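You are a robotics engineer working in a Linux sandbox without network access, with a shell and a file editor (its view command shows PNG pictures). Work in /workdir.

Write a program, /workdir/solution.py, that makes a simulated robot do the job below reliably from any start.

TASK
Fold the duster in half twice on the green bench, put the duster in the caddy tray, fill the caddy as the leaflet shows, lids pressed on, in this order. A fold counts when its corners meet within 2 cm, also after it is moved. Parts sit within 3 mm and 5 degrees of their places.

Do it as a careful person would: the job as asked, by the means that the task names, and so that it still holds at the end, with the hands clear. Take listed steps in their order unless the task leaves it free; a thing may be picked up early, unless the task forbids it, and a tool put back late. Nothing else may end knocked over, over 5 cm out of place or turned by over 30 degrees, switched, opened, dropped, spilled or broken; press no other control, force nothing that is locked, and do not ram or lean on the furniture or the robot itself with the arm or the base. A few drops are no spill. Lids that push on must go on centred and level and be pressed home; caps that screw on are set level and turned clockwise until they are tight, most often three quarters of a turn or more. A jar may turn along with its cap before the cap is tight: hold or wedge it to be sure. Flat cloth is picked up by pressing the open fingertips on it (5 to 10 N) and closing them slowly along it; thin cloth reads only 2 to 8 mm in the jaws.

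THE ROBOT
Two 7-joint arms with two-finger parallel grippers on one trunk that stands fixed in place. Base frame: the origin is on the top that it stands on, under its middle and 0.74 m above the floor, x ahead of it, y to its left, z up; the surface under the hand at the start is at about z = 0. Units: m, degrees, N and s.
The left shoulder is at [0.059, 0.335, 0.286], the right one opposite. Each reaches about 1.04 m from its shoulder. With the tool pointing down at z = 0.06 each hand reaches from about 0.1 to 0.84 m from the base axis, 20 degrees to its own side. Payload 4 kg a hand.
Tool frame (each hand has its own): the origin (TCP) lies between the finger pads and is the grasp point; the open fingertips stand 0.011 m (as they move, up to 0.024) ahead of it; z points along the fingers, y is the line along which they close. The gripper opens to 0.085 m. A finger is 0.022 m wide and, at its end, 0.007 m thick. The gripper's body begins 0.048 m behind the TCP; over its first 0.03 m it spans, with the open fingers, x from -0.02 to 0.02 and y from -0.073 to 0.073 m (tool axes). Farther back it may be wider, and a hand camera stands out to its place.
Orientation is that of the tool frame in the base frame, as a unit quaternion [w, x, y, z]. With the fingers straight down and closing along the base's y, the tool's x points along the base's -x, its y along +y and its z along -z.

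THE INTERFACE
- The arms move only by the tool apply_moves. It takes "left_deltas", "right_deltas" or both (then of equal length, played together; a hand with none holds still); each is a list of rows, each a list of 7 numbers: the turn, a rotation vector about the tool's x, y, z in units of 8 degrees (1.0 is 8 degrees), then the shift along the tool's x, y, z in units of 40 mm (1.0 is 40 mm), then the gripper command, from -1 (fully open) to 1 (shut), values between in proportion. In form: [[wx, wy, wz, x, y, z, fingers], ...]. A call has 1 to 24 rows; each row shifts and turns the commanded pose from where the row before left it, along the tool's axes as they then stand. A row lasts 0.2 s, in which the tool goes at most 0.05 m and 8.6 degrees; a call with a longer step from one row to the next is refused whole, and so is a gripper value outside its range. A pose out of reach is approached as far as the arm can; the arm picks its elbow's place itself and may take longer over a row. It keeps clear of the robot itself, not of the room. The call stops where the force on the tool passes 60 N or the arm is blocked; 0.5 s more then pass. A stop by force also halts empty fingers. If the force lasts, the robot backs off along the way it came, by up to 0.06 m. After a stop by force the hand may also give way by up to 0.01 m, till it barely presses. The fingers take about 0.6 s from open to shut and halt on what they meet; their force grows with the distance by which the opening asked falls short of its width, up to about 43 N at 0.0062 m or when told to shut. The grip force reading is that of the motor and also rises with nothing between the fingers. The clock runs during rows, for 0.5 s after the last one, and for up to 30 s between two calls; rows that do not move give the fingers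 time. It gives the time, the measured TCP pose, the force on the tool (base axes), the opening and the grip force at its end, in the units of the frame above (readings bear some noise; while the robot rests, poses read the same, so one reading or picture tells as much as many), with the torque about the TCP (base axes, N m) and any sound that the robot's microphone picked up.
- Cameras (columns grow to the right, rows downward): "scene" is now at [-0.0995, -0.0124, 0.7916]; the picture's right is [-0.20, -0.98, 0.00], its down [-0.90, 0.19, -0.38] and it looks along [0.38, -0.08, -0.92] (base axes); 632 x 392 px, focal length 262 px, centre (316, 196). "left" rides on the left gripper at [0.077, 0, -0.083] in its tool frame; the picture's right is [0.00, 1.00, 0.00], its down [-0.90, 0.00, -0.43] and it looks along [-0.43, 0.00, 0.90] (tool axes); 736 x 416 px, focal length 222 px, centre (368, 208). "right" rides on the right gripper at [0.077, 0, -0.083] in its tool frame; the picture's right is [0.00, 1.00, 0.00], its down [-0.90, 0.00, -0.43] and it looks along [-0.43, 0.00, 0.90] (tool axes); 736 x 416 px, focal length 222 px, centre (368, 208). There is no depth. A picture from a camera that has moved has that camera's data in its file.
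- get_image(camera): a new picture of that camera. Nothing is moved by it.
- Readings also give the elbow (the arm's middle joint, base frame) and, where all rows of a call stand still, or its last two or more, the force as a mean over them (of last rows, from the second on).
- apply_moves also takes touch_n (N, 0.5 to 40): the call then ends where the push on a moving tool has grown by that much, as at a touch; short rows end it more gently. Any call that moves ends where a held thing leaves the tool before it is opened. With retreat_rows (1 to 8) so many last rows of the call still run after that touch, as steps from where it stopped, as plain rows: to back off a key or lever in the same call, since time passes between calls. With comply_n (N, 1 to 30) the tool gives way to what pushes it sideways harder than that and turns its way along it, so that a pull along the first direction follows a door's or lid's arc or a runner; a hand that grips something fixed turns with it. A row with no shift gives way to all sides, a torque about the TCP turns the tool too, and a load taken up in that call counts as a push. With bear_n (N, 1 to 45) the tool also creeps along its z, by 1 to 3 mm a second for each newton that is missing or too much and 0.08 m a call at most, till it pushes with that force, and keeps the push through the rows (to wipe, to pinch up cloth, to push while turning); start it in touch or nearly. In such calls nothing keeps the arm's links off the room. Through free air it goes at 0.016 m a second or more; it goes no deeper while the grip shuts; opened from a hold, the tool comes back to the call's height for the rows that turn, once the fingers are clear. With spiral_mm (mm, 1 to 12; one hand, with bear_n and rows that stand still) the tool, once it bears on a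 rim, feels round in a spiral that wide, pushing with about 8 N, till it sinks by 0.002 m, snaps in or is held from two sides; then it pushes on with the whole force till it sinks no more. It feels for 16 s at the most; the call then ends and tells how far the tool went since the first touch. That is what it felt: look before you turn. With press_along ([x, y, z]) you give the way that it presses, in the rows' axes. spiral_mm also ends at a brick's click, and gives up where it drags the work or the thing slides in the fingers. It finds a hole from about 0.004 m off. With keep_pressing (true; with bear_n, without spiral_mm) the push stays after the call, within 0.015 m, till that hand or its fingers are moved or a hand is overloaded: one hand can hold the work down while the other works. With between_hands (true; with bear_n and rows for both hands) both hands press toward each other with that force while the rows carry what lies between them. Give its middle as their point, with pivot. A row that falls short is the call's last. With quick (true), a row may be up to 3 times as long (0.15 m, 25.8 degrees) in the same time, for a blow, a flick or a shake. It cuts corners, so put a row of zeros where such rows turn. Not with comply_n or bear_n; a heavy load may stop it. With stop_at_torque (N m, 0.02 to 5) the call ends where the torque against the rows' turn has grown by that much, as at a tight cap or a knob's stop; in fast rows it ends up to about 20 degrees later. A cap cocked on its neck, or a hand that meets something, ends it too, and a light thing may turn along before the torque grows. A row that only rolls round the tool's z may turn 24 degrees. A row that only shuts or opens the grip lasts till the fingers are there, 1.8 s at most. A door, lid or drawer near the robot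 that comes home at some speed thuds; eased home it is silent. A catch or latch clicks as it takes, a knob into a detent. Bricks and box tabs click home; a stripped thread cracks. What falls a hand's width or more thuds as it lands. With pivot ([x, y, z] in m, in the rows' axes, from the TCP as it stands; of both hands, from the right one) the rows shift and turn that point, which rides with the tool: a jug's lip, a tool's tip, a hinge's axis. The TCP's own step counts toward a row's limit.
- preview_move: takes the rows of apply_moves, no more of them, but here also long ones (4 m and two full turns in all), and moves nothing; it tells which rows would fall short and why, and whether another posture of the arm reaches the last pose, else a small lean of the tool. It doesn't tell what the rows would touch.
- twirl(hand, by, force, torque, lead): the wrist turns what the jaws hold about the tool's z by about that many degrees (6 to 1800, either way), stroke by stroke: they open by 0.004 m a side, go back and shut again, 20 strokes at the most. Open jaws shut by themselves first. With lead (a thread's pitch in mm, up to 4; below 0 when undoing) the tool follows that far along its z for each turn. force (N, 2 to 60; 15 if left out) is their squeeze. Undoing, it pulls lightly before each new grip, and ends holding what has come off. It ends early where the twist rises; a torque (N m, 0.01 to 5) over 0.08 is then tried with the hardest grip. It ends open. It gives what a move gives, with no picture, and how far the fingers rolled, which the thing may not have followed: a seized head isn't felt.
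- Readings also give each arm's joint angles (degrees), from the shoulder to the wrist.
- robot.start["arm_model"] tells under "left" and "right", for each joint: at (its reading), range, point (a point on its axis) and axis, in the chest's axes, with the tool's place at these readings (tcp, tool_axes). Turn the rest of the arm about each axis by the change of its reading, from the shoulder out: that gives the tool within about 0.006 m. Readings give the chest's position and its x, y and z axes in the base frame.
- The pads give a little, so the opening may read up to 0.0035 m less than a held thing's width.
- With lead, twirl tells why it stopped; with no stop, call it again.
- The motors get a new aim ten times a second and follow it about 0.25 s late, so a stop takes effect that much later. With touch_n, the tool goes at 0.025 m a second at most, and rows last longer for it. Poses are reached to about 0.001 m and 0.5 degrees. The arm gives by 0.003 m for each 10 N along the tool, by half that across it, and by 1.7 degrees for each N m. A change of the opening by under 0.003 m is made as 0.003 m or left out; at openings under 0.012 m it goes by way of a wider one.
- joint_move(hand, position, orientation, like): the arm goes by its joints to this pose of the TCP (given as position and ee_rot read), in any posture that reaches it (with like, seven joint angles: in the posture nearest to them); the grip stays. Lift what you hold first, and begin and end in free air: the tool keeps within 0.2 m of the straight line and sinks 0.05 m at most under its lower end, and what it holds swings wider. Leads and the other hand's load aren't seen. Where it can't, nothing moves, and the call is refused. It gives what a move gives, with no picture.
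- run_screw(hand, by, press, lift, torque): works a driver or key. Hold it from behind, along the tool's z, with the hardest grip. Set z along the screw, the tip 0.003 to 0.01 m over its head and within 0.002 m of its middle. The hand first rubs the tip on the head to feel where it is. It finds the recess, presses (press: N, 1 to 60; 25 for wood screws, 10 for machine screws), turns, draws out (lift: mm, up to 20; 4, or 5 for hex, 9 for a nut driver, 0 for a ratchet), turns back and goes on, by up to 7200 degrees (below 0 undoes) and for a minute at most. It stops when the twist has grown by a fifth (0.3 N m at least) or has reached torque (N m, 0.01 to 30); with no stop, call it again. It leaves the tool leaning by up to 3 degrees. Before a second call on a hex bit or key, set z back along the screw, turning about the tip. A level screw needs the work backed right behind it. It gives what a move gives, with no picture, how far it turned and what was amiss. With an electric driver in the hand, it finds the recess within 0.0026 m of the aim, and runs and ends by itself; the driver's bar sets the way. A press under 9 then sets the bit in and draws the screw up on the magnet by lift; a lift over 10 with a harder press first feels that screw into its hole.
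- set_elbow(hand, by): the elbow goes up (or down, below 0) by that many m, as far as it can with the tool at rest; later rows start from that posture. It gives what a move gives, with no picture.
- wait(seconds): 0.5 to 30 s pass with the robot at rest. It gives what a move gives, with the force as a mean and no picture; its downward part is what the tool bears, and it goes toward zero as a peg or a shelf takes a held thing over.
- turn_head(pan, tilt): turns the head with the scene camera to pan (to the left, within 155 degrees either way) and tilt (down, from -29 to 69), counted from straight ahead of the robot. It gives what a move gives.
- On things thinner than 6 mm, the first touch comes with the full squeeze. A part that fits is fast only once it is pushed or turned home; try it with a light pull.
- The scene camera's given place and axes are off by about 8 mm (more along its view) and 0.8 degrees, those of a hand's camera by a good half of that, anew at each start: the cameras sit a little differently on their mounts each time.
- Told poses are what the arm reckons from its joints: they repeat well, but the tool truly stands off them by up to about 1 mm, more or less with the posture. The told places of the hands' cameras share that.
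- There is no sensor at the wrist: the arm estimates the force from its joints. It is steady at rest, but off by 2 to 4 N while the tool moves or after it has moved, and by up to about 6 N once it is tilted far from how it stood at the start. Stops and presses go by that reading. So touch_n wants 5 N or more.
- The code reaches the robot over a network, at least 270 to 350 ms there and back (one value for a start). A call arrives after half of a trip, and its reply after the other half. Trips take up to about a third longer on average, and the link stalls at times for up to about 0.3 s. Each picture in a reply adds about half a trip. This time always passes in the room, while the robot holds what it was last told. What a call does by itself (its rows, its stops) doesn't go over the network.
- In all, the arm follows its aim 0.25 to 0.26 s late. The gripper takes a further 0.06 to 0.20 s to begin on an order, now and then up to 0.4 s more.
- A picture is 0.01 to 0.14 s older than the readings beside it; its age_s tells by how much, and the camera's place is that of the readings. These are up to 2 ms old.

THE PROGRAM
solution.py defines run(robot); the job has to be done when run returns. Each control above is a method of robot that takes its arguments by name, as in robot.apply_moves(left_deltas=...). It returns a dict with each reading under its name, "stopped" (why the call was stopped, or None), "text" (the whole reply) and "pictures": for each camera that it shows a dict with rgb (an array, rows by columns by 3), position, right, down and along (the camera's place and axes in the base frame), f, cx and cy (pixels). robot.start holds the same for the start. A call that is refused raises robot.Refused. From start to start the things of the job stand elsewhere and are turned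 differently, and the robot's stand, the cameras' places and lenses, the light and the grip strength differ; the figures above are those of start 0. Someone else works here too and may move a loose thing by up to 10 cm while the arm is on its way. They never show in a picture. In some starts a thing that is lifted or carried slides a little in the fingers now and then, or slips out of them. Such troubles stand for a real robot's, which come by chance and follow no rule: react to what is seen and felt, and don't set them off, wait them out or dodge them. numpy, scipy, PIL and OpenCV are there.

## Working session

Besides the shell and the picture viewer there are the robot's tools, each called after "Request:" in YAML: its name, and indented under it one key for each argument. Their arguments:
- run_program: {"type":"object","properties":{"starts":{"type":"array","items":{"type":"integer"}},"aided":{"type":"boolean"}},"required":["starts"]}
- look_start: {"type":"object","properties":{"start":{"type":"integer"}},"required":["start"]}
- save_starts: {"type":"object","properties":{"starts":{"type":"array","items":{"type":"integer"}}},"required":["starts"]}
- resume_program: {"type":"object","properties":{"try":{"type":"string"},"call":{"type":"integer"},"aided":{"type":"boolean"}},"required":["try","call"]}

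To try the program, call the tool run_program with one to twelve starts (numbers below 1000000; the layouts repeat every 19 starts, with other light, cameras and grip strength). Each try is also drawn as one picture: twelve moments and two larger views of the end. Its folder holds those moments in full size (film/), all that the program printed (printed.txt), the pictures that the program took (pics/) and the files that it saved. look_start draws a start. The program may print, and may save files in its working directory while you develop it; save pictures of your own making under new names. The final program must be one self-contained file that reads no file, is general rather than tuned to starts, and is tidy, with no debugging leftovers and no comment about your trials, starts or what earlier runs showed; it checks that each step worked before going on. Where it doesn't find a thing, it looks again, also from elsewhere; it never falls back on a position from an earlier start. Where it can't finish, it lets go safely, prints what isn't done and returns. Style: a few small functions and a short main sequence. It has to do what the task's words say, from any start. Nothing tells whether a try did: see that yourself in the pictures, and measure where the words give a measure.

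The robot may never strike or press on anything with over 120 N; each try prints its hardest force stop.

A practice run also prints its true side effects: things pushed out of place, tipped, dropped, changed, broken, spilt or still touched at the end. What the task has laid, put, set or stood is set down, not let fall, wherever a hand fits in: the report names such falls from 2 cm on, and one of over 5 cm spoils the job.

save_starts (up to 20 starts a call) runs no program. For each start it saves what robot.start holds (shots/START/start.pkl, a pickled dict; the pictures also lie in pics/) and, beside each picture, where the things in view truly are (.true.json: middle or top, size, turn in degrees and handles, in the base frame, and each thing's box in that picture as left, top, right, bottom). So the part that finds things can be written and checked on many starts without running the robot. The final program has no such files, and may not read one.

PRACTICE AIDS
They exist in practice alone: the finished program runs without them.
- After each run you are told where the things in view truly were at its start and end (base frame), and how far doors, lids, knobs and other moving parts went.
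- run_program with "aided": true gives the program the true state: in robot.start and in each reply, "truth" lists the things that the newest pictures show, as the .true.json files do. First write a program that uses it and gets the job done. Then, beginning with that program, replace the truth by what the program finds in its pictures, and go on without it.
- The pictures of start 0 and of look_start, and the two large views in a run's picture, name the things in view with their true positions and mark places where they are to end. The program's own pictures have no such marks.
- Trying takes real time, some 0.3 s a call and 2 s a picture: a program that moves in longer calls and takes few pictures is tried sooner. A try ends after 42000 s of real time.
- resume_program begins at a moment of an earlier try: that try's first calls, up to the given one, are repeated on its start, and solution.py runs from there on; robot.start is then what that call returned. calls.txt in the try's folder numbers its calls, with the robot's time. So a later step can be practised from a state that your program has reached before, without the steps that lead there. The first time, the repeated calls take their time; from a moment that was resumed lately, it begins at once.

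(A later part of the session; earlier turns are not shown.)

```bash
cd /workdir && python3 - <<'E'
import sys,re; sys.path.insert(0,'dev')
from ed import sub
s=open('src/85_cloth.py').read()
a,b=s.index('def trail('),s.index('def fold_once(')
s=s[:a]+'''def trail(rig, end, line):
    """Poses that lay hanging cloth down by its crease: it lands at a slant, and is dragged so that all its layers stay taut."""
    path = ((0.19, 0.165, 0.3), (0.18, 0.142, 0.3), (0.125, 0.12, 0.5), (0.095, 0.096, 0.7), (0.04, 0.04, 1), (0, P['low'], 1))
    return [abreast(rig, end + back * unit(np.cross(Z, line)), height, line, tilt=share * P['tilt']) for back, height, share in path]


def off_crease(stance, by):
    """Poses that draw slanting fingers off a crease, so that it falls flat."""
    way = unit(np.cross(stance["left"][:3, 3] - stance["right"][:3, 3], Z))
    return [{h: shifted(f, step) for h, f in stance.items()} for step in (by * way, by * way + 0.02 * Z, 0.06 * Z)]


def lay_off(rig, off):
    """Open the fingers a little and move them through these poses."""
    rig.jaws(dict.fromkeys(HANDS, 0.016), 3)
    try:
        rig.glide({h: [s[h] for s in off] for h in HANDS}, 0.05)
    except Slipped:    # cloth that still leant on a finger
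        rig.glide({h: [s[h] for s in off[1:]] for h in HANDS}, 0.05)


def halving(rig, middle, line, end, angle):
    """Poses that lift the cloth by a line across its middle, those that then lay it down on its side, and those that leave it."""
    down = trail(rig, end, norm(line) * heading(angle))
    start = end + 0.19 * heading(angle + 90)
    return [abreast(rig, middle, 0.05, line), abreast(rig, (middle + start) / 2, 0.17, line),
            abreast(rig, start, 0.17, norm(line) * unit(unit(line) + heading(angle))), down[0]], down[1:], off_crease(down[-1], P['out'])


def lay(rig, up, down, off):
    carry(rig, up)
    cnote(rig, f'hung {rig.width("left")} {rig.width("right")}', HANDS)
    look(rig, 'right')
    carry(rig, down, 0.08)
    cnote(rig, 'laid', HANDS)
    look(rig, 'right')
    lay_off(rig, off)


'''+s[b:]
open('src/85_cloth.py','w').write(s)
sub('src/85_cloth.py','''beside(rig, 0.47, 0.37)
    up, down = halving(rig, middle, line, end)''','''beside(rig, *P['end1'][:2])
    up, down, off = halving(rig, middle, line, end, P['end1'][2])''','''beside(rig, P['x2'], 0.31)
    up, down = halving(rig, middle, line, end)''','''beside(rig, *P['end2'][:2])
    up, down, off = halving(rig, middle, line, end, P['end2'][2])''',"x2=0.48,","end1=(0.47, 0.37, 20), end2=(0.46, 0.33, 25),",'out=0.03','out=0.022',
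'''    P['out'] = 0.012
    lay_off(rig)''','''    lay_off(rig, off_crease(way[-1], 0.01))''')
s=open('src/85_cloth.py').read().replace('up + down','up + down + off').replace('lay(rig, up, down)\n','lay(rig, up, down, off)\n')
open('src/85_cloth.py','w').write(s)
open('dev/t_lay.py','w').write('''import os,sys,time; sys.path.insert(0,'/workdir/dev')
from off import *; from truth_tab import truth
from multiprocessing import Pool
ns=load_src('/workdir/dev/cloth_notes.py'); globals().update({k:v for k,v in ns.items() if k[:2]!='__'})
def one(a):
    span,mid,ang0,x,y,ang=a; out=[]
    for c in ((.415,-.107),(.415,-.207),(.365,-.157)):
        f=Fake(ns,0); rig=Rig(f); f.rig=rig; c=level(c); rig.room=Room(pose(c),pose(c),(-.3,.275)); rig.opening=dict.fromkeys(HANDS,.02)
        try:
            m=beside(rig,*mid); line=span*heading(ang0); up,down,off=halving(rig,m,line,beside(rig,x,y),ang); S=[abreast(rig,m,0,line,True)]+up+down+off
            e=heading(ang); lean=max(abs(np.degrees(np.arcsin(s[h][:3,2]@e))) for s in down for h in HANDS); tilt=min(np.degrees(np.arcsin(down[-1][h][:3,2]@heading(ang+90))) for h in HANDS)
            ok=rig.paired_postures({h:[s[h] for s in S] for h in HANDS}); out.append(f"{'ok' if ok else '--'} l{lean:2.0f} t{tilt:2.0f}")
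        except NoRoom: out.append('no room   ')
    return f'{x} {y} {ang:3} '+' | '.join(out)
if __name__=='__main__':
    A=[(*eval(sys.argv[1]),*p) for p in itertools.product(*eval(sys.argv[2]))]
    with Pool(os.cpu_count()) as p: print('\\n'.join(p.map(one,A)))
''')
E
nproc; dev/build.sh dev/cloth_notes.py dev/exp12.py; time python3 dev/t_lay.py "(.252,(.475,.455),95)" "((.43,.47),(.35,.39),(0,20,35))"; python3 dev/t_lay.py "(.104,(.44,.43),110)" "((.42,.46),(.31,.35),(0,25,45))"
```

```text
2
0.43 0.35   0 -- l 5 t13 | -- l 5 t13 | -- l26 t 8
0.43 0.35  20 -- l 5 t21 | -- l 5 t21 | -- l11 t17
0.43 0.35  35 -- l 3 t30 | -- l 3 t30 | -- l 9 t27
0.43 0.39   0 -- l 8 t31 | -- l 8 t31 | -- l 3 t13
0.43 0.39  20 -- l 3 t32 | -- l 3 t32 | -- l 8 t25
0.43 0.39  35 -- l 5 t32 | -- l 5 t32 | -- l 5 t32
0.47 0.35   0 -- l18 t 7 | -- l18 t 7 | -- l 3 t-3
0.47 0.35  20 -- l 8 t19 | -- l 8 t19 | -- l 9 t16
0.47 0.35  35 -- l 9 t27 | -- l 9 t27 | -- l 4 t24
0.47 0.39   0 -- l 4 t14 | -- l 4 t14 | -- l11 t12
0.47 0.39  20 -- l 6 t26 | -- l 5 t26 | -- l 6 t23
0.47 0.39  35 -- l 5 t32 | -- l 5 t32 | -- l 3 t30
0.42 0.31   0 -- l 9 t33 | -- l 9 t32 | -- l18 t20
0.42 0.31  25 -- l 6 t32 | -- l 6 t32 | -- l 9 t22
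0.42 0.31  45 -- l 9 t33 | -- l 9 t33 | -- l18 t22
0.42 0.35   0 -- l11 t33 | -- l10 t32 | no room   
0.42 0.35  25 -- l10 t33 | -- l 6 t33 | -- l12 t20
0.42 0.35  45 -- l 6 t35 | -- l 6 t35 | -- l 6 t29
0.46 0.31   0 -- l16 t23 | -- l16 t23 | no room   
0.46 0.31  25 -- l 7 t24 | -- l 7 t24 | -- l22 t-2
0.46 0.31  45 -- l 7 t21 | -- l 7 t21 | -- l18 t22
0.46 0.35   0 -- l13 t15 | -- l11 t15 | -- l10 t12
0.46 0.35  25 -- l14 t21 | -- l14 t21 | -- l 7 t15
0.46 0.35  45 -- l 6 t31 | -- l 6 t31 | -- l13 t28
real	0m8.095s
user	0m12.669s
sys	0m0.169s
```

```bash
cd /workdir && sed -i 's/S=\[abreast(rig,m,0,line,True)\]/S=[abreast(rig,m,z,line,True) for z in (.055,.006)]/' dev/t_lay.py && python3 dev/t_lay.py "(.252,(.475,.455),95)" "((.40,.43,.47),(.37,.41),(20,35,50))"; python3 dev/t_lay.py "(.104,(.44,.43),120)" "((.38,.42,.46),(.31,.35,.39),(25,45))"
```

```text
0.4 0.37  20 -- l 4 t33 | -- l 4 t33 | -- l 7 t27
0.4 0.37  35 ok l 3 t35 | ok l 3 t35 | -- l 6 t29
0.4 0.37  50 ok l 3 t35 | ok l 3 t35 | ok l 3 t35
0.4 0.41  20 ok l 3 t35 | ok l 3 t35 | -- l 6 t27
0.4 0.41  35 ok l 3 t35 | ok l 3 t35 | ok l 3 t35
0.4 0.41  50 ok l 3 t35 | ok l 3 t35 | ok l 3 t35
0.43 0.37  20 ok l 5 t24 | ok l 5 t24 | -- l 9 t22
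0.43 0.37  35 ok l 3 t31 | ok l 3 t31 | -- l 6 t29
0.43 0.37  50 ok l 3 t35 | ok l 3 t35 | ok l 3 t35
0.43 0.41  20 ok l 3 t33 | ok l 3 t33 | -- l 6 t27
0.43 0.41  35 ok l 3 t35 | ok l 3 t35 | ok l 3 t35
0.43 0.41  50 ok l 3 t35 | ok l 3 t35 | ok l 3 t35
0.47 0.37  20 -- l 7 t23 | -- l12 t24 | -- l 7 t20
0.47 0.37  35 -- l 6 t29 | -- l 6 t29 | -- l 3 t27
0.47 0.37  50 ok l 3 t35 | ok l 3 t35 | -- l 4 t30
0.47 0.41  20 ok l 7 t28 | ok l 4 t28 | -- l 5 t26
0.47 0.41  35 ok l 6 t35 | ok l 3 t35 | ok l 3 t33
0.47 0.41  50 ok l 3 t35 | ok l 3 t35 | -- l 4 t30
0.38 0.31  25 ok l 6 t34 | ok l 6 t34 | -- l 6 t30
0.38 0.31  45 -- l 6 t35 | ok l 6 t35 | -- l 9 t32
0.38 0.35  25 ok l 7 t35 | ok l 6 t35 | ok l 6 t32
0.38 0.35  45 -- l 6 t35 | ok l 6 t35 | ok l 6 t35
0.38 0.39  25 ok l10 t35 | ok l 6 t35 | ok l 6 t35
0.38 0.39  45 -- l 6 t35 | ok l 6 t35 | ok l 6 t35
0.42 0.31  25 -- l 6 t32 | -- l 6 t32 | -- l 9 t22
0.42 0.31  45 -- l 9 t33 | -- l 9 t33 | ok l18 t22
0.42 0.35  25 -- l10 t33 | ok l 6 t33 | -- l12 t20
0.42 0.35  45 -- l 6 t35 | ok l 6 t35 | ok l 6 t29
0.42 0.39  25 -- l14 t35 | ok l 6 t35 | ok l 9 t33
0.42 0.39  45 -- l 9 t35 | ok l 6 t35 | ok l 8 t32
0.46 0.31  25 -- l 7 t24 | -- l 7 t24 | -- l22 t-2
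0.46 0.31  45 -- l 7 t21 | ok l 7 t21 | -- l18 t22
0.46 0.35  25 -- l14 t21 | -- l14 t21 | -- l 7 t15
0.46 0.35  45 -- l 6 t31 | ok l 6 t31 | -- l13 t28
0.46 0.39  25 -- l16 t34 | ok l 7 t34 | -- l11 t22
0.46 0.39  45 -- l11 t32 | ok l 8 t32 | ok l 8 t32
```

```bash
cd /workdir && python3 - <<'E'
import sys,re; sys.path.insert(0,'dev')
from ed import sub
sub('src/85_cloth.py',"end1=(0.47, 0.37, 20), end2=(0.46, 0.33, 25),","end1=(0.41, 0.40, 35), end2=(0.385, 0.36, 25),",
'''    quad = np.roll(view.quad, 1 if view.size[0] > view.size[1] else 0, axis=0)
    return (quad[[1, 0]] + quad[[2, 3]]) / 2, -X, 2''','''    ends = (view.quad + np.roll(view.quad, -1, axis=0))[np.argsort(view.size)[2:]] / 2
    return ends[np.argsort(-ends @ heading(120))], -X, 2''')
sub('dev/t_dry.py','rect(.47,.43,.288,.144,0)','rect(.376,.449,.288,.144,35)',"rect(ns['P']['x2'],.37,.144,.144,0)","rect(.36,.415,.144,.144,25)")
s=open('src/85_cloth.py').read()
s=s.replace('''    lay(rig, up, down, off)
    return end + 0.06 * Y''','''    lay(rig, up, down, off)
    return end + 0.06 * heading(120)''')
open('src/85_cloth.py','w').write(s)
E
dev/build.sh dev/cloth_notes.py dev/exp12.py && python3 dev/t_dry.py 0 1 2 4 2>&1 | grep -vE "agree|VIEW|drag|draw|spread|pinched"; for s in 1 8 6 9; do grep -E "^(6[5-9]|7[0-2]) " runs/025_start$s/calls.txt | tr '\n' ';'; echo; done
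```

```text
start 0 [ 0.415 -0.107  0.   ]
  t 26.83871229012341
[    3]    left dies at row 26 of 29 [0.5335, 0.3357, 0.0391] alive 36 reached True clear -0.0022 room -0.0022 14 slack 31.7841 jump 0.0805 [36.0, 69.0, 54.0, 72.0, -23.0, 80.0, -25.0]
[    3]    right ok 26
[    3] TROUBLE the arms cannot work together there
END 
  t 104.89530586740779
start 1 [ 0.365 -0.157  0.   ]
  t 27.39581389660082
   fold_once 35 s, cpu 0.6
   fold_again 60 s, cpu 1.6
   stow 35 s, cpu 0.6
  t 284.737211420867
start 2 [ 0.415 -0.207  0.   ]
  t 26.88723372633047
   fold_once 36 s, cpu 0.7
   fold_again 54 s, cpu 0.6
   stow 34 s, cpu 0.6
  t 272.46767553756723
start 4 [ 0.415 -0.157  0.   ]
  t 32.6264826477303
   fold_once 35 s, cpu 0.7
   fold_again 54 s, cpu 0.7
   stow 34 s, cpu 0.6
  t 277.20150962674006
65 151.6 s apply_moves;66 152.0 s get_image;67 153.9 s apply_moves;68 154.3 s get_image;69 156.6 s apply_moves;70 159.9 s joint_move;71 160.9 s apply_moves;72 163.8 s joint_move;
65 144.5 s apply_moves;66 144.8 s get_image;67 146.7 s apply_moves;68 147.0 s get_image;69 149.1 s apply_moves;70 154.0 s joint_move;71 155.0 s apply_moves;72 157.6 s joint_move;
65 166.7 s apply_moves;66 169.6 s apply_moves;67 171.2 s apply_moves;68 174.9 s apply_moves;69 175.2 s get_image;70 177.2 s apply_moves;71 177.7 s get_image;72 179.9 s apply_moves;
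65 173.1 s apply_moves;66 174.7 s apply_moves;67 178.3 s apply_moves;68 178.6 s get_image;69 180.4 s apply_moves;70 180.8 s get_image;71 182.8 s apply_moves;72 186.1 s joint_move;
```

```bash
cd /workdir && printf 'tilt=35\ntilt=35,tent=.08\n' > dev/queue.txt
```

```text
(no output)
```

Request:
resume_program:
  try: "025_start8"
  call: 68
  aided: true

```text
start 8: the program ran to its end; ended at 380 s after 103 calls; force stops 0; side effects: none; picture: runs/026_start8/film.png
truly, at the start (base frame, m): duster middle [0.329, 0.331, 0.017], its own corners [[0.239, 0.271, 0.006], [0.24, 0.351, 0.009], [0.41, 0.35, 0.001], [0.349, 0.234, 0.001]], 25% lying open; green bench top [0.375, -0.185, 0.0], turned 90.0 degrees; caddy tray top [0.415, -0.128, 0.018], turned 90.0 degrees; small oil bottle middle [0.452, -0.418, 0.053], turned -179.0 degrees; small cleaner bottle middle [0.504, -0.44, 0.053], turned -78.0 degrees; small cream bottle middle [0.315, -0.532, 0.015], turned -176.0 degrees; polish tin middle [0.256, -0.041, 0.026], turned -117.0 degrees; polish tin middle [0.25, -0.145, 0.026], turned -90.0 degrees; shine brush middle [0.165, -0.433, 0.014], turned 77.0 degrees; polish knob middle [0.373, -0.43, 0.035], turned 89.0 degrees; polish lid middle [0.221, -0.317, 0.017], turned -162.0 degrees; polish lid middle [0.214, -0.237, 0.017], turned 175.0 degrees; care caddy middle [0.415, -0.207, 0.026], turned -90.0 degrees; caddy board middle [0.365, -0.255, 0.006], turned -90.0 degrees; caddy leaflet middle [0.675, -0.188, 0.133], turned -90.0 degrees
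truly, at the end (base frame, m): duster middle [0.416, -0.121, 0.021], its own corners [[0.485, -0.053, 0.022], [0.48, -0.053, 0.019], [0.474, -0.037, 0.019], [0.476, -0.038, 0.022]], 27% lying open; green bench top [0.375, -0.185, 0.0], turned 90.0 degrees; caddy tray top [0.415, -0.128, 0.018], turned 90.0 degrees; small oil bottle middle [0.452, -0.418, 0.053], turned -179.0 degrees; small cleaner bottle middle [0.504, -0.44, 0.053], turned -78.0 degrees; small cream bottle middle [0.315, -0.532, 0.015], turned -176.0 degrees; polish tin middle [0.256, -0.041, 0.026], turned -117.0 degrees; polish tin middle [0.25, -0.145, 0.026], turned -90.0 degrees; shine brush middle [0.165, -0.433, 0.014], turned 77.0 degrees; polish knob middle [0.373, -0.43, 0.035], turned 89.0 degrees; polish lid middle [0.221, -0.317, 0.017], turned -162.0 degrees; polish lid middle [0.214, -0.237, 0.017], turned 175.0 degrees; care caddy middle [0.415, -0.207, 0.026], turned -90.0 degrees; caddy board middle [0.365, -0.255, 0.006], turned -90.0 degrees; caddy leaflet middle [0.675, -0.188, 0.133], turned -90.0 degrees
truly, parts that move: brown mailer right inner wall turns from 90 (shut) to 0 (open) degrees: 0 at the start, 0 to 0 on the way, 0 at the end; brown mailer right wall top turns from 90 (shut) to 0 (open) degrees: 0 at the start, 0 to 0 on the way, 0 at the end; brown mailer right back ear turns from 90 (shut) to 0 (open) degrees: 0 at the start, 0 to 0 on the way, 0 at the end; brown mailer right lid wing turns from 90 (shut) to 0 (open) degrees: 0 at the start, 0 to 0 on the way, 0 at the end; brown mailer right outer wall turns from 90 (shut) to 0 (open) degrees: -0 at the start, -0 to -0 on the way, -0 at the end
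```

```bash
cd /workdir; ls runs | tail -2; cut -c1-190 runs/$(ls runs | tail -1)/log.txt | sed 's/0\.00//g' | grep -v agree
```

```text
025_start9
026_start8
[  262] 8 {'tilt': 35}
[  270] VIEW 8 t 154 L None [437,459] [294,253,296,254] bl [2,5,2,1] w 2 hem 6 open 0.85 off [26,45,3,3] z[1,1,1,2]
[  306]   pinched 18 [(24, 3), (24, 3)]
[  309]     pinched 24 24 19 [[-41,-289,1],[-59,2,1],[125,37,1],[161,-257,2]]
[  353]     hung 24 24 22 [[-227,-155,33],[9,13,34],[13,18,30],[-223,-159,25]]
[  388]     laid 25 [[-299,-53,2],[-61,117,2],[-53,118,2],[-298,-49,1]]
[  418] VIEW 34 t 204 L 2 [379,448] [150,301,147,298] bl [1,7,5,2] w 3 hem 9 open 0.51 GAP [8,4] z[2,2,2,1]
[  493]   pinched 46 [(51, 7)]
[  495]     first 51 47 [[-128,-77,2],[106,95,3],[112,99,1],[-130,-72,1]]
[  513]     tent 51 50 [[-114,-77,2],[103,81,3],[109,85,1],[-116,-72,1]]
[  706]   pinched 54 [(45, 2)]
[  709]     pinched 45 51 55 [[-104,-59,2],[83,77,3],[89,82,1],[-106,-54,1]]
[  781]     hung 39 48 59 [[-18,34,54],[12,0,53],[2,32,46],[-7,37,50]]
[  831]     laid 62 [[-22,114,9],[10,82,1],[-12,119,1],[-23,116,7]]
[  879] VIEW 76 t 314 L 4 [381,409] [150,138,152,152] bl [4,3,2,6] w 7 hem 10 open 0.25 GAP 48 [[-8,-3,4],[21,-37,1],[0,0,1],[-11,-1,4]]
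[ 1039]   pinched 86 [(48, 6), (51, 6)]
[ 1041]     pinched 48 51 87 [[-20,133,3],[-8,103,1],[-25,138,1],[-24,138,3]]
[ 1090]     hung 21 36 90 [[16,108,3],[10,104,1],[4,122,1],[7,120,3]]
[ 1130]     laid 92 [[20,132,23],[14,134,19],[8,149,19],[10,149,22]]
[ 1171] VIEW 101 t 376 L None [416,83] [147,162,172,156] bl [1,3,10,6] w 2 hem 21 open 0.27 GAP 20 [[11,-16,22],[6,-16,19],[0,0,19],[2,-1,22]]
```

```bash
cd /workdir && cat > dev/t_film.py <<'E'
# t_film.py run_dir calls... : crops of the pictures taken at these calls (a-b ranges too)
import sys; sys.path.insert(0,'/workdir/dev')
from t_top import *
out=[]
for arg in sys.argv[2:]:
    run,cs=arg.split(':'); r=Rec(ns,f'runs/{sys.argv[1]}_start{run}'); want=set()
    for c in cs.split(','): a=c.split('-'); want|=set(range(int(a[0]),int(a[-1])+1))
    for x in r.shots:
        if x['call'] in want:
            im=cv2.imread(x['file'])[30:350,368-170:368+170].copy(); cv2.putText(im,f"{run}/{x['call']} {x['cam']}",(3,14),0,.5,(255,255,255),1); out.append(im)
cv2.imwrite('v/a.png',grid(out,min(len(out),5)))
E
cat dev/rec.py | head -24; ls runs/026_start8/pics | grep png | tr '\n' ' '
```

```text
# recorded pictures of a run, as Picture objects
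import sys,glob,json,pickle,cv2,numpy as np; sys.path.insert(0,'/workdir/dev')
from off import load_src
from mont import mont
def calls(run):
    f=open(run+'/calls.pkl','rb'); out=[]
    try:
        while True: out.append(pickle.load(f))
    except (EOFError,pickle.UnpicklingError): return out
class Stub:
    def __init__(s,start): s.start=start
class Rec:
    def __init__(s,ns,run):
        s.ns=ns; s.run=run; s.calls=calls(run); st=s.calls[0][2]; s.rig=ns['Rig'](Stub(st)); s.shots=[]; files=sorted(f for f in glob.glob(run+'/pics/*.png') if '/000_' not in f); k=0; state=st; s.truth={}
        for i,(n,kw,d) in enumerate(s.calls):
            if 'left_position' in d: state=d
            t=d.get('truth') or []; t=t['things'] if isinstance(t,dict) else t
            for x in t:
                if 'centre' in x: s.truth.setdefault((x['name'],tuple(x['centre'])),x)
            if n=='get_image': s.shots.append(dict(cam=kw['camera'],file=files[k],state=state,meta=d['cams'][kw['camera']],truth=t,call=i)); k+=1
    def pic(s,i):
        x=s.shots[i]; s.rig.state=x['state']; return s.ns['picture_of'](s.rig,x['cam'],dict(x['meta'],rgb=cv2.imread(x['file'])[:,:,::-1]))
    def pics(s,cam): return [s.pic(i) for i,x in enumerate(s.shots) if x['cam']==cam]
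    def true(s,name): return [t for t in s.truth.values() if t['name']==name]
089_left.png 090_scene.png 091_left.png 095_left.png 097_left.png 105_left.png 111_left.png 114_left.png 115_right.png 118_left.png 119_right.png 126_left.png 128_left.png 137_left.png 144_left.png 147_left.png 148_right.png 153_left.png 154_right.png 157_left.png 158_right.png 161_left.png 162_right.png 174_left.png 176_left.png 183_left.png 189_left.png 190_right.png 192_left.png 194_left.png 195_right.png 202_left.png 204_left.png 206_scene.png 
```

```bash
cd /workdir && sed -i "s|if '/000_' not in f); k=0;|if '/000_' not in f); files=files[len(files)-sum(c[0]=='get_image' for c in s.calls):]; k=0;|; s|s.rig=ns\['Rig'\](Stub(st));|st.setdefault('arm_model',pickle.load(open('/workdir/shots/0/start.pkl','rb'))['arm_model']); s.rig=ns['Rig'](Stub(st));|" dev/rec.py && python3 dev/t_film.py 026 8:47-63,76,87-93,101
```

```text
(no output)
```

View /workdir/v/a.png

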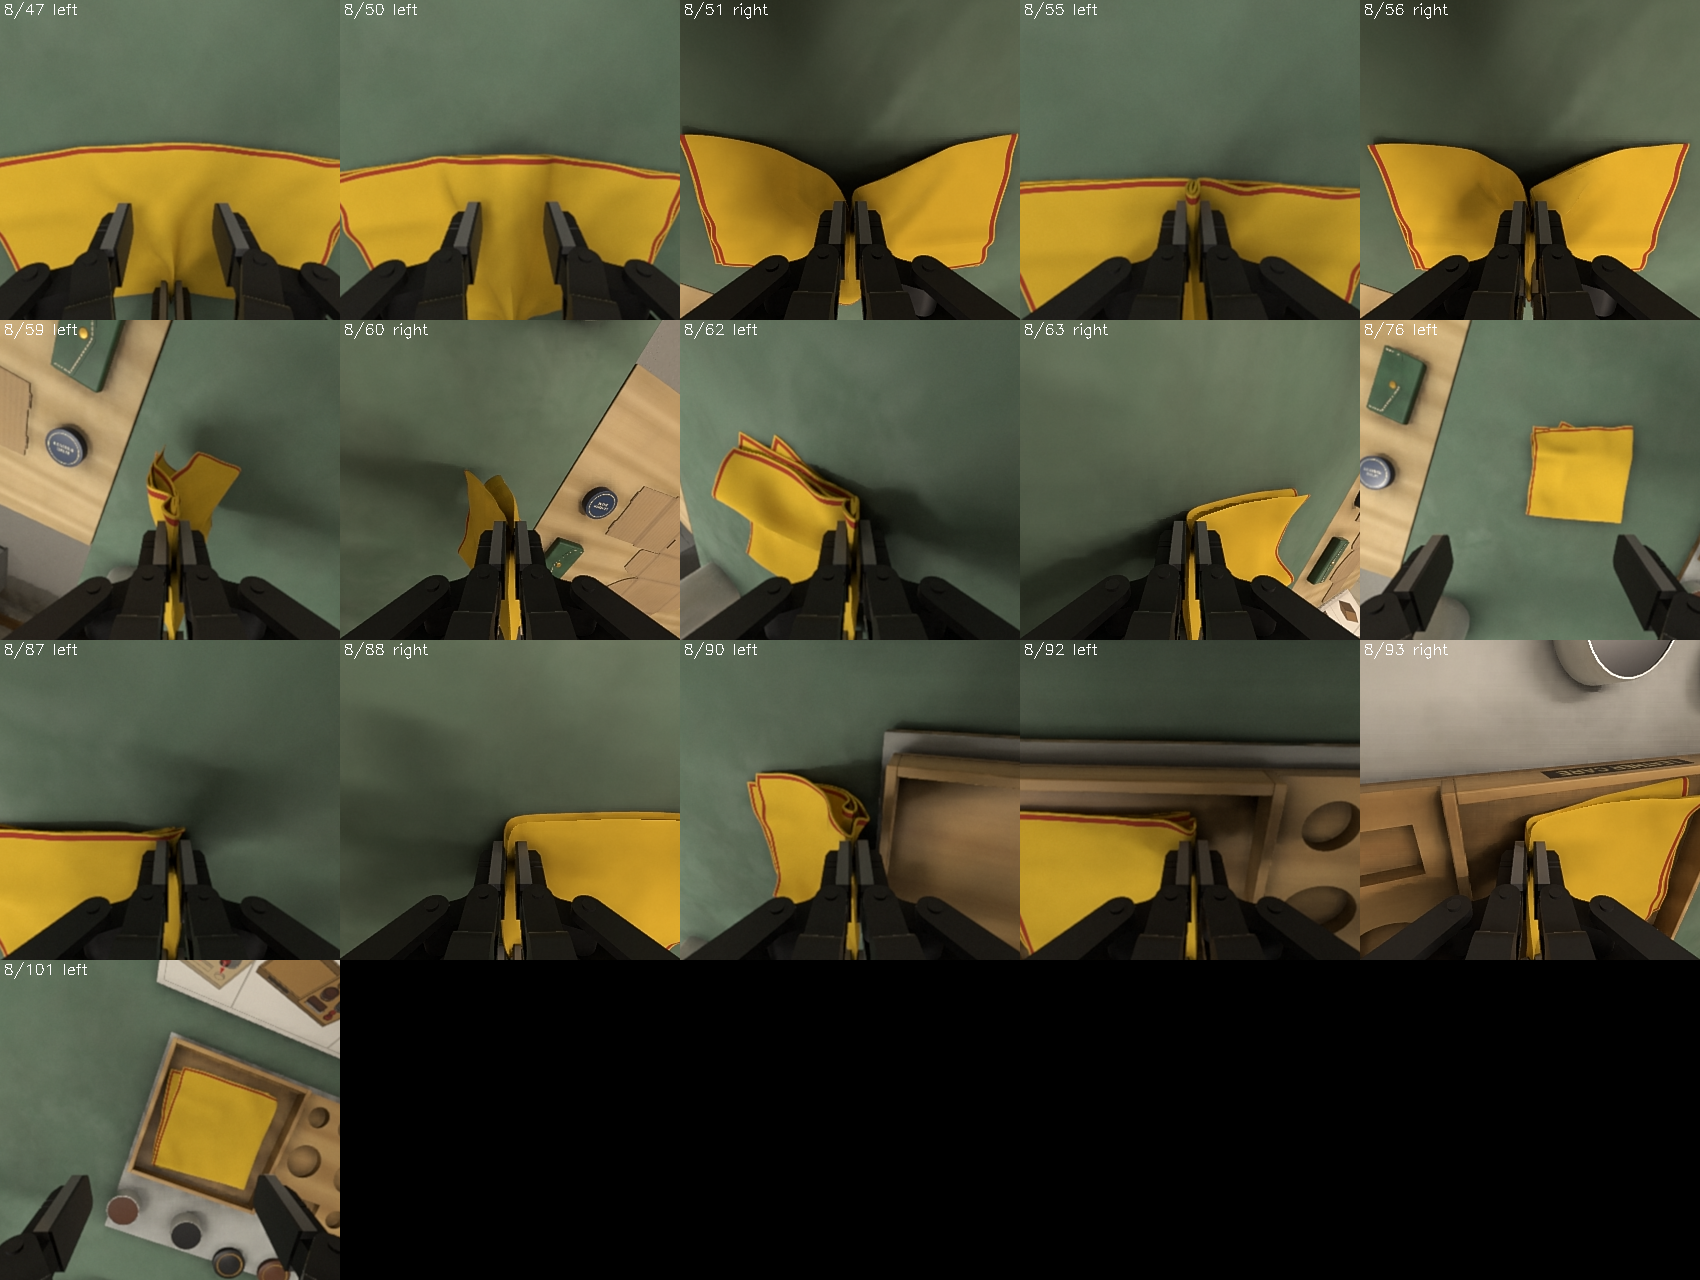

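```bash
cd /workdir && python3 - <<'E'
import sys,re; sys.path.insert(0,'dev')
from t_pinch import *
L=load('runs/026_start8')
for i in (25,34,47,50,55,62,76,87,92,101):
    T=L[i][2]['truth']; T=T['things'] if isinstance(T,dict) else T
    t=[t for t in T if t['name']=='duster'][0]; print(i,t['top_z'],t['corners'] if i in(34,76,101) else '')
E
sed -n '/^def fold_again/,/^def first_fold/p;/^def come_down/,/^def shut_on/p' src/85_cloth.py
```

```text
25 0.024 
34 0.014 [[0.214, 0.213, 0.002], [0.297, 0.097, 0.007], [0.537, 0.268, 0.014], [0.46, 0.384, 0.002]]
47 0.02 
50 0.061 
55 0.061 
62 0.038 
76 0.028 [[0.293, 0.259, 0.013], [0.331, 0.116, 0.014], [0.47, 0.159, 0.013], [0.422, 0.295, 0.001]]
87 0.018 
92 0.044 
101 0.038 [[0.332, -0.059, 0.019], [0.347, -0.202, 0.031], [0.489, -0.198, 0.019], [0.476, -0.038, 0.022]]
def come_down(rig, view, grips, onward, opening):
    """Bring the fingertips down on the cloth, unless it has moved since it was seen."""
    low = {h: shifted(f, Z * (0.005 + 0.011 * abs(f[2, 0]))) for h, f in grips.items()}
    rig.jaws(dict.fromkeys(grips, min(opening, 0.025)))
    apart = {h: 0.03 * unit(level(f[:3, 3] - np.mean(list(grips.values()), axis=0)[:3, 3])) for h, f in grips.items()}
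    rig.line_up({h: [shifted(low[h], 0.05 * Z + apart[h]), low[h], *(s[h] for s in onward)] for h in grips})
    close = TopView([look(rig, "left")], apply(grips["left"], Z * fingertip(0)), 0.04)
    log('  agree', round(np.mean((view.at(view.mask, close.points(np.argwhere(close.seen))) > 0.5) == close.mask[close.seen]), 2))
    if np.mean((view.at(view.mask, close.points(np.argwhere(close.seen))) > 0.5) == close.mask[close.seen]) < 0.75:
        raise Trouble("the duster has moved")
    rig.jaws(dict.fromkeys(grips, opening))
    rig.glide({h: [low[h] @ pose(Z * (fingertip(0) - fingertip(opening)))] for h in grips}, 0.08)


def shut_on(rig, hands, **press):
def fold_again(rig, view, ends, *_):
    """Fold the doubled duster across. Lifting its crease raises both layers into a ridge for the other hand."""
    inward = unit(ends[0] - ends[1])
    tips = ends + np.outer([-P['inset'], P['closed']], inward)
    middle, line, end = tips.mean(axis=0), tips[0] - tips[1], beside(rig, *P['end2'][:2])
    up, down, off = halving(rig, middle, line, end, P['end2'][2])
    grips = abreast(rig, middle, 0, line, square=True)
    if P['stage']:
        come_down(rig, view, grips, up + down + off, 0.045)
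        rig.glide({"left": [shifted(rig.tool("left"), 0.04 * Z)]}, 0.08)
        shut_on(rig, ["right"], bear_n=8)
        cnote(rig, f'first {rig.width("right")}', HANDS)
        rig.glide({"right": [shifted(rig.tool("right"), P['tent'] * Z)]}, 0.05)
        rig.jaws({"left": P['open2']})
        cnote(rig, f'tent {rig.width("right")}', HANDS)
        look(rig, 'right')
        rig.glide({"left": [shifted(grips["left"], (0.005 + P['hover2']) * Z)]}, 0.05)
        shut_on(rig, ["left"], **({'bear_n': P['force2']} if P['force2'] else {}))
        cnote(rig, f'pinched {rig.width("left")} {rig.width("right")}', HANDS)
    else:
        pinch(rig, view, grips, up + down + off, bear_n=8)
    look(rig, 'right')
    lay(rig, up, down, off)
    return end + 0.06 * heading(120)


def first_fold(view):
```

```bash
cd /workdir && python3 - <<'E'
import sys,re; sys.path.insert(0,'dev')
from ed import sub
s=open('src/85_cloth.py').read()
s=re.sub(r'P = dict\(.*\n.*\n',"""P = dict(flap=0.045, end1=(0.40, 0.41, 40), end2=(0.385, 0.36, 25), top=-1, tilt=35, low=0.013, out=0.022, inset1=0.02, closed=0.012, inset=0.025,
         open1=0.045, tent=0.03, back=0.003, open2=0.035, force2=0, hover2=0.005, higher=0.0, face=0.0245, stow_open=0.035, stow_z=0.0, stow_force=0, scoop=0)
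""",s,count=1)
a,b=s.index('def fold_again('),s.index('def first_fold(')
s=s[:a]+'''def fold_again(rig, view, ends, *_):
    """Fold the doubled duster across. Lifting its crease raises both layers into a ridge for the other hand."""
    inward = unit(ends[0] - ends[1])
    tips = ends + np.outer([-P['inset'], P['closed']], inward)
    middle, line, end = tips.mean(axis=0), tips[0] - tips[1], beside(rig, *P['end2'][:2])
    up, down, off = ([{**s, "right": s["right"] @ pose(-P['higher'] * Z)} for s in part] for part in halving(rig, middle, line, end, P['end2'][2]))
    grips = abreast(rig, middle, 0, line, square=True)
    come_down(rig, view, grips, up + down + off, P['open1'])
    rig.glide({"left": [shifted(rig.tool("left"), 0.04 * Z)]}, 0.08)
    shut_on(rig, ["right"], bear_n=8)
    rig.jaws({"left": P['open2']})
    rig.glide({"right": [shifted(grips["right"], P['tent'] * Z)]}, 0.05)
    rig.glide({"right": [shifted(grips["right"], P['back'] * Z)]}, 0.05)
    cnote(rig, f'tent {rig.width("right")}', HANDS)
    rig.glide({"left": [shifted(grips["left"], P['hover2'] * Z)]}, 0.05)
    shut_on(rig, ["left"], **({'bear_n': P['force2']} if P['force2'] else {}))
    cnote(rig, f'pinched {rig.width("left")} {rig.width("right")}', HANDS)
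    look(rig, 'right')
    lay(rig, up, down, off)
    return end + 0.06 * heading(120)


'''+s[b:]
a,b=s.index('def stow('),s.index('def loosen(')
s=s[:a]+'''def stow(rig, view):
    """Draw the folded duster by its last crease over the tray's wall. It never hangs free, so its inner layers stay in."""
    far, near = view.quad[[3, 0]]
    inward, line, opening = unit(np.cross(Z, far - near)), far - near - 0.046 * unit(far - near), P['stow_open']
    middle = (far + near) / 2 + (P['face'] - opening / 2) * inward
    grips = abreast(rig, middle, P['stow_z'], line, square=True, tilt=5 * P['scoop'])
    shut = abreast(rig, middle + (opening / 2 - 0.003) * inward, P['stow_z'] + 0.006, line, square=True, tilt=15) if P['scoop'] else None
    path = ((0.26, 0.02, 0.4), (0.22, 0.03, 0.4), (0.19, 0.052, 0.4), (0.1, 0.052, 0.7), (0.022, 0.018 + P['low'], 1))
    way = [abreast(rig, middle - 0.015 * inward, 0.017, line, tilt=15)]
    way += [abreast(rig, apply(rig.room.caddy, (0, y, 0)), z, norm(line) * X, tilt=share * P['tilt']) for y, z, share in path]
    off = off_crease(way[-1], 0.01)
    come_down(rig, view, grips, way + off, opening)
    shut_on(rig, HANDS, shut, **({'bear_n': P['stow_force']} if P['stow_force'] else {}))
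    cnote(rig, f'pinched {rig.width("left")} {rig.width("right")}', grips)
    look(rig, 'right')
    carry(rig, way[:4], 0.06)
    cnote(rig, f'hung {rig.width("left")} {rig.width("right")}', HANDS)
    carry(rig, way[4:], 0.06)
    cnote(rig, 'laid', HANDS)
    look(rig, 'right')
    lay_off(rig, off)
    return apply(rig.room.caddy, (0, 0.079, 0))


'''+s[b:]
open('src/85_cloth.py','w').write(s)
sub('src/85_cloth.py','''def shut_on(rig, hands, **press):
    """Close the fingers slowly along the cloth."""
    start, opening = rig.command(hands[0]), rig.opening[hands[0]]
    fingers = np.r_[np.full(3, start), np.linspace(start, 1, round(opening / 0.0045)), 1]
    rig.opening.update(dict.fromkeys(hands, 0))
    with suppress(Slipped):    # layers that shift between the closing fingers
        rig.play(dict.fromkeys(hands, np.c_[np.zeros((len(fingers), 6)), fingers]), **press)
''','''def shut_on(rig, hands, goals=None, **press):
    """Close the fingers slowly along the cloth; the hands may meanwhile move to given poses."""
    start, count = rig.command(hands[0]), round(rig.opening[hands[0]] / 0.0045)
    rows = {h: np.c_[np.zeros((count + 4, 6)), np.r_[np.full(3, start), np.linspace(start, 1, count), 1]] for h in hands}
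    for hand in goals or ():
        move = inv(rig.tool(hand)) @ goals[hand]
        rows[hand][4:-1, :6] = np.r_[Rotation.from_matrix(move[:3, :3]).as_rotvec(degrees=True) / 8, move[:3, 3] / 0.04] / (count - 1)
    rig.opening.update(dict.fromkeys(hands, 0))
    with suppress(Slipped):    # layers that shift between the closing fingers
        rig.play(rows, **press)
''')
sub('dev/t_dry.py','rect(.376,.449,.288,.144,35)','rect(.361,.456,.288,.144,40)')
e=open('dev/exp11.py').read()
e='''A=dict(open1=.045,tent=.05,back=.015,open2=.035,higher=.012)
B=dict(open1=.07,tent=.03,back=.003,open2=.04)
C=dict(open1=.045,tent=.03,back=.003,open2=.03)
D=dict(open1=.045,tent=.03,back=.003,open2=.04,force2=5)
E=dict(open1=.06,tent=.04,back=.005,open2=.035)
S1={}; S2=dict(scoop=1,face=.022,stow_z=-.002); S3=dict(scoop=1,face=.022,stow_force=5); S4=dict(scoop=1,face=.03,stow_open=.042,stow_force=5)
VAR={k:{**a,**b} for k,(a,b) in enumerate([(A,S1),(B,S2),(C,S3),(D,S4),(E,S2),(A,S3),(B,S4),(C,S1),(D,S2),(E,S3),(B,S1),(C,S4)])}
'''+e[e.index('def run'):]
open('dev/exp13.py','w').write(e)
E
dev/build.sh dev/cloth_notes.py dev/exp13.py && (P="dict(scoop=1,higher=.012)" python3 dev/t_dry.py 0 1 3 4 5 2 > /tmp/a.txt 2>&1 & python3 dev/t_dry.py 6 7 8 9 10 11 > /tmp/b.txt 2>&1; wait; cat /tmp/a.txt /tmp/b.txt | grep -vE "agree|VIEW|drag|draw|spread|pinched|fold_|  t ")
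```

```text
start 0 [ 0.415 -0.107  0.   ]
[    3]    left ok 28
[    4]    right dies at row 22 of 32 [0.2829, 0.3359, 0.1563] alive 1 reached True clear 0.0711 room 0.0987 4 slack -0.3833 jump 0.1149 [58.0, 52.0, -23.0, 60.0, -167.0, -54.0, -52.0]
[    4] TROUBLE the arms cannot work together there
END 
start 1 [ 0.365 -0.157  0.   ]
   stow 39 s, cpu 0.6
start 3 [ 0.365 -0.157  0.   ]
[    4]    left dies at row 29 of 32 [0.4511, 0.1942, 0.0396] alive 24 reached True clear -0.0079 room -0.0079 32 slack 36.2807 jump 0.0791 [41.0, 58.0, 21.0, 80.0, -1.0, 76.0, -50.0]
[    4]    right ok 1
[    4] TROUBLE the arms cannot work together there
END 
start 4 [ 0.415 -0.157  0.   ]
   stow 34 s, cpu 0.5
start 5 [ 0.415 -0.207  0.   ]
   stow 34 s, cpu 0.5
start 2 [ 0.415 -0.207  0.   ]
   stow 34 s, cpu 0.5
start 6 [ 0.415 -0.207  0.   ]
[    4] TROUBLE the hands have no room there
start 7 [ 0.415 -0.107  0.   ]
[    4]    left ok 28
[    4]    right dies at row 23 of 32 [0.2919, 0.3198, 0.1297] alive 1 reached True clear 0.0891 room 0.1006 35 slack -1.4155 jump 0.1702 [53.0, 51.0, -26.0, 69.0, -168.0, -44.0, -49.0]
[    4] TROUBLE the arms cannot work together there
END 
start 8 [ 0.415 -0.207  0.   ]
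[    4] TROUBLE the hands have no room there
start 9 [ 0.365 -0.157  0.   ]
[    6]   no swing right [86.0, 18.0, 59.0, 115.0, -19.0, 57.0, 42.0] [0.006, 0.013, -0.005, -0.027, -0.03, -0.011, -0.019, -0.019, 0.001, 0.032, 0.067, 0.079]
[    6]   HERE left [41.0, 51.0, 22.0, 84.0, 1.0, 78.0, -49.0] clear 0.031 room 0.0595 19 [0.4987, 0.1339, 0.2316] own 0.2732 slack 33.6
[    6]   HERE right [11.0, 58.0, -57.0, 102.0, -138.0, -22.0, -57.0] clear 0.031 room 0.0648 35 [0.3341, 0.1665, 0.0688] own 0.238 slack 29.4
[    7]   no swing right [86.0, 18.0, 59.0, 115.0, -19.0, 57.0, 42.0] [0.006, 0.013, -0.005, -0.027, -0.03, -0.011, -0.019, -0.019, 0.001, 0.032, 0.067, 0.079]
[    7]   HERE left [41.0, 51.0, 22.0, 84.0, 1.0, 78.0, -49.0] clear 0.031 room 0.0595 19 [0.4987, 0.1339, 0.2316] own 0.2732 slack 33.6
[    7]   HERE right [11.0, 58.0, -57.0, 102.0, -138.0, -22.0, -57.0] clear 0.031 room 0.0648 35 [0.3341, 0.1665, 0.0688] own 0.238 slack 29.4
   stow 37 s, cpu 0.6
start 10 [ 0.415 -0.107  0.   ]
   stow 34 s, cpu 0.5
start 11 [ 0.365 -0.157  0.   ]
[    4]    left dies at row 28 of 31 [0.4513, 0.1945, 0.0388] alive 24 reached True clear -0.0079 room -0.0079 32 slack 36.4893 jump 0.0823 [40.0, 57.0, 20.0, 80.0, -1.0, 76.0, -51.0]
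[    4]    right ok 1
[    4] TROUBLE the arms cannot work together there
END 
```

```bash
cd /workdir && python3 - <<'E'
import pickle,numpy as np
m=pickle.load(open('shots/0/start.pkl','rb'))['arm_model']; print(m['right']['range'])
E
cat > dev/t_lay.py <<'E'
import os,sys,time; sys.path.insert(0,'/workdir/dev')
from off import *; from truth_tab import truth
from multiprocessing import Pool
ns=load_src('/workdir/dev/cloth_notes.py'); globals().update({k:v for k,v in ns.items() if k[:2]!='__'})
def judge(rig,S,D,ang,side):
    e=heading(ang); lean=max(abs(np.degrees(np.arcsin(s[h][:3,2]@e))) for s in D for h in HANDS); tilt=min(side*np.degrees(np.arcsin(D[-1][h][:3,2]@heading(ang+90))) for h in HANDS)
    paths={h:[s[h] for s in S] for h in HANDS}; n=[len(rig.traces(h,r,ignore=HANDS)[0]) for h,r in zip(HANDS,rough_rows(*paths.values()))]
    return f"{'ok' if min(n) and rig.paired_postures(paths) else '--'} {n[0]:2}/{n[1]:2} l{lean:2.0f} t{tilt:2.0f}"
def one(a):
    span,mid,ang0,side,x,y,ang=a; out=[]
    for c in ((.415,-.107),(.415,-.207),(.365,-.157)):
        f=Fake(ns,0); rig=Rig(f); f.rig=rig; c=level(c); rig.room=Room(pose(c),pose(c),(-.3,.275)); rig.opening=dict.fromkeys(HANDS,.03)
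        try:
            line=span*heading(ang); back=side*heading(ang+90); end=beside(rig,x,y); m=beside(rig,*mid); l0=span*heading(ang0)
            if span>0 and mid[1]>0:
                D=[abreast(rig,end+b*back,z,line,tilt=side*s*35) for b,z,s in ((0.19, 0.165, 0.3), (0.125, 0.12, 0.5), (0.04, 0.04, 1), (0, .013, 1))]
                S=[abreast(rig,m,z,l0,True) for z in (.055,.006)]+[abreast(rig,(m+end+.19*back)/2,.17,span*unit(unit(l0)+unit(line)))]+D+off_crease(D[-1],side*.022)
                out.append(judge(rig,S,D,ang,side))
            else:
                l=.1*heading(ang); l1=.1*X*side
                S=[abreast(rig,end,z,l,True) for z in (.055,.006)]
                D=[abreast(rig,apply(rig.room.caddy,(0,yy,0)),z,l1,tilt=side*s*35) for yy,z,s in ((0.22, 0.03, 0.4), (0.19, 0.052, 0.4), (0.1, 0.052, 0.7), (0.022, 0.031, 1))]
                out.append(judge(rig,S+D+off_crease(D[-1],side*.01),D,90-90*side,side))
        except NoRoom: out.append('no room         ')
    return f'{x:.2f} {y} {ang:3} '+' | '.join(out)
if __name__=='__main__':
    A=[(*eval(sys.argv[1]),*p) for p in itertools.product(*eval(sys.argv[2]))]
    with Pool(os.cpu_count()) as p: print('\n'.join(p.map(one,A)))
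E
echo "fold2, side +"; python3 dev/t_lay.py "(.108,(.365,.45),130,1)" "((.36,.40),(.33,.38),(50,70))"; echo "fold2, side -"; python3 dev/t_lay.py "(.108,(.365,.45),130,-1)" "((.34,.40),(.29,.34),(120,150,180))"; echo sled+;  python3 dev/t_lay.py "(.1,(0,0),0,1)" "((.36,.40),(.33,),(0,25,50,70))"; echo sled-;  python3 dev/t_lay.py "(.1,(0,0),0,-1)" "((.36,.40),(.31,),(120,150,180))"
```

```text
[[-175.0, 175.0], [-126.0, 126.0], [-175.0, 175.0], [2.0, 145.0], [-175.0, 175.0], [-117.0, 117.0], [-175.0, 175.0]]
fold2, side +
0.36 0.33  50 ok 28/ 2 l 6 t35 | ok 26/ 1 l 6 t35 | ok 27/ 1 l 6 t35
0.36 0.33  70 -- 28/ 0 l 8 t35 | ok 24/11 l 6 t35 | ok 27/ 3 l 6 t35
0.36 0.38  50 ok 28/ 2 l 6 t35 | ok 26/ 1 l 6 t35 | ok 26/ 1 l 6 t35
0.36 0.38  70 ok 29/ 9 l 8 t35 | ok 24/ 4 l 6 t35 | ok 28/ 1 l 8 t35
0.40 0.33  50 ok 29/ 1 l 6 t35 | ok 28/ 1 l 6 t35 | ok 28/ 1 l 6 t32
0.40 0.33  70 ok 29/ 1 l 6 t35 | ok 24/17 l 6 t35 | ok 25/ 7 l 6 t35
0.40 0.38  50 ok 29/ 2 l 6 t35 | ok 28/ 1 l 6 t35 | ok 27/ 1 l 7 t34
0.40 0.38  70 ok 29/ 2 l 6 t35 | ok 23/10 l 6 t35 | ok 28/ 3 l 6 t35
fold2, side -
0.34 0.29 120 --  1/22 l16 t19 | ok  2/22 l 6 t32 | ok  2/23 l12 t26
0.34 0.29 150 ok  1/29 l 6 t28 | ok  2/23 l 6 t28 | ok  2/23 l 6 t28
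0.34 0.29 180 --  0/34 l 8 t34 | ok  1/30 l 6 t34 | ok  1/30 l 6 t34
0.34 0.34 120 ok  1/23 l24 t16 | ok  2/25 l12 t33 | ok  2/23 l19 t27
0.34 0.34 150 ok  1/32 l11 t35 | ok  2/24 l 6 t35 | ok  2/28 l 6 t35
0.34 0.34 180 --  0/33 l 9 t35 | ok  1/30 l 6 t35 | ok  1/30 l 8 t35
0.40 0.29 120 ok  1/25 l11 t23 | ok  2/25 l 6 t32 | ok  1/26 l 8 t27
0.40 0.29 150 ok  1/35 l 6 t28 | ok  2/27 l 6 t28 | ok  2/28 l 6 t28
0.40 0.29 180 ok  1/38 l 6 t34 | ok  6/30 l 6 t34 | ok  3/29 l17 t29
0.40 0.34 120 ok 19/27 l12 t18 | ok  1/25 l 7 t35 | ok  1/26 l13 t28
0.40 0.34 150 ok  1/33 l 6 t35 | ok  2/28 l 6 t35 | ok  2/28 l 6 t35
0.40 0.34 180 ok  1/34 l 8 t35 | ok  4/30 l 6 t35 | --  2/ 0 l12 t14
sled+
0.36 0.33   0 ok 42/21 l 6 t18 | ok 42/21 l 6 t 2 | ok 40/21 l10 t10
0.36 0.33  25 ok 38/20 l 6 t18 | ok 42/19 l 6 t 2 | ok 39/20 l10 t10
0.36 0.33  50 ok 40/16 l 6 t18 | ok 42/17 l 6 t 2 | ok 39/16 l10 t10
0.36 0.33  70 ok 38/13 l 6 t18 | ok 36/18 l 6 t 2 | ok 37/12 l10 t10
0.40 0.33   0 ok 42/21 l 6 t18 | ok 43/21 l 6 t 2 | --  0/21 l10 t10
0.40 0.33  25 ok 39/20 l 6 t18 | ok 42/21 l 6 t 2 | ok 38/18 l10 t10
0.40 0.33  50 ok 40/17 l 6 t18 | ok 43/21 l 6 t 2 | ok 40/17 l10 t10
0.40 0.33  70 ok 38/10 l 6 t18 | ok 36/19 l 6 t 2 | ok 38/ 8 l10 t10
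sled-
0.36 0.31 120 ok  5/29 l 6 t19 | ok  8/29 l 7 t18 | ok  6/29 l 6 t19
0.36 0.31 150 ok 13/38 l 6 t19 | ok 21/35 l 7 t18 | ok 15/35 l 6 t19
0.36 0.31 180 ok 23/42 l 6 t19 | ok 26/38 l 7 t18 | ok 24/39 l 6 t19
0.40 0.31 120 ok  3/31 l 6 t19 | ok  7/33 l 7 t18 | ok  5/32 l 6 t19
0.40 0.31 150 ok 13/38 l 6 t19 | ok 20/39 l 7 t18 | ok 18/35 l 6 t19
0.40 0.31 180 ok 24/42 l 6 t19 | ok 25/42 l 7 t18 | -- 22/ 0 l 6 t19
```

```bash
cd /workdir && echo "fold1"; python3 dev/t_lay.py "(.252,(.475,.455),95,1)" "((.40,.44),(.36,.40),(45,60,75))"; echo "fold2 from -30";  python3 dev/t_lay.py "(.108,(.375,.42),-30,1)" "((.38,.42),(.33,),(-10,10,30))"; echo "fold2 from 135";  python3 dev/t_lay.py "(.108,(.365,.44),135,1)" "((.36,.40),(.33,.37),(80,95))"
```

```text
fold1
0.40 0.36  45 ok 37/28 l 3 t34 | ok 35/27 l 3 t34 | ok 34/24 l 4 t34
0.40 0.36  60 ok 37/26 l 3 t35 | ok 35/34 l 3 t35 | ok 36/27 l 3 t35
0.40 0.36  75 ok 36/29 l 3 t35 | ok 34/36 l 3 t35 | ok 35/34 l 3 t35
0.40 0.4  45 ok 37/29 l 3 t35 | ok 35/25 l 3 t35 | ok 36/27 l 3 t35
0.40 0.4  60 ok 38/29 l 3 t35 | ok 35/28 l 3 t35 | ok 36/27 l 3 t35
0.40 0.4  75 ok 37/28 l 3 t35 | ok 34/35 l 3 t35 | ok 36/28 l 3 t35
0.44 0.36  45 ok 37/28 l 4 t34 | ok 35/28 l 4 t34 | --  0/27 l 3 t33
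0.44 0.36  60 ok 37/28 l 3 t35 | ok 35/34 l 3 t35 | --  0/27 l 3 t34
0.44 0.36  75 ok 35/31 l 3 t35 | ok 35/36 l 3 t35 | -- 35/ 0 l 4 t30
0.44 0.4  45 ok 37/28 l 3 t35 | ok 34/27 l 3 t35 | --  0/27 l 3 t34
0.44 0.4  60 ok 39/29 l 3 t35 | ok 35/28 l 3 t35 | --  0/27 l 3 t34
0.44 0.4  75 ok 37/30 l 4 t34 | ok 36/35 l 3 t35 | -- 35/ 0 l 4 t30
fold2 from -30
0.38 0.33 -10 no room          | no room          | ok 34/22 l 8 t33
0.38 0.33  10 no room          | no room          | --  0/24 l11 t22
0.38 0.33  30 no room          | no room          | no room         
0.42 0.33 -10 no room          | no room          | --  0/19 l17 t27
0.42 0.33  10 no room          | no room          | --  0/25 l 9 t17
0.42 0.33  30 no room          | ok 40/21 l 6 t32 | --  0/20 l16 t17
fold2 from 135
0.36 0.33  80 ok 29/ 8 l 6 t35 | ok 22/19 l 6 t35 | ok 28/15 l 6 t35
0.36 0.33  95 ok 29/18 l 8 t33 | ok 23/28 l 6 t35 | ok 27/23 l 6 t35
0.36 0.37  80 ok 28/ 6 l 9 t35 | ok 23/16 l 6 t35 | ok 27/10 l 6 t35
0.36 0.37  95 ok 29/14 l12 t29 | ok 24/26 l 6 t35 | ok 27/20 l 7 t34
0.40 0.33  80 ok 27/11 l 6 t35 | ok 23/22 l 6 t35 | ok 24/16 l 6 t35
0.40 0.33  95 ok 30/19 l12 t29 | ok 23/28 l 6 t35 | -- 24/ 0 l 6 t29
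0.40 0.37  80 ok 28/11 l 9 t33 | ok 22/20 l 6 t35 | ok 25/14 l 6 t35
0.40 0.37  95 ok 30/18 l15 t25 | ok 23/27 l 7 t34 | ok 26/23 l10 t29
```

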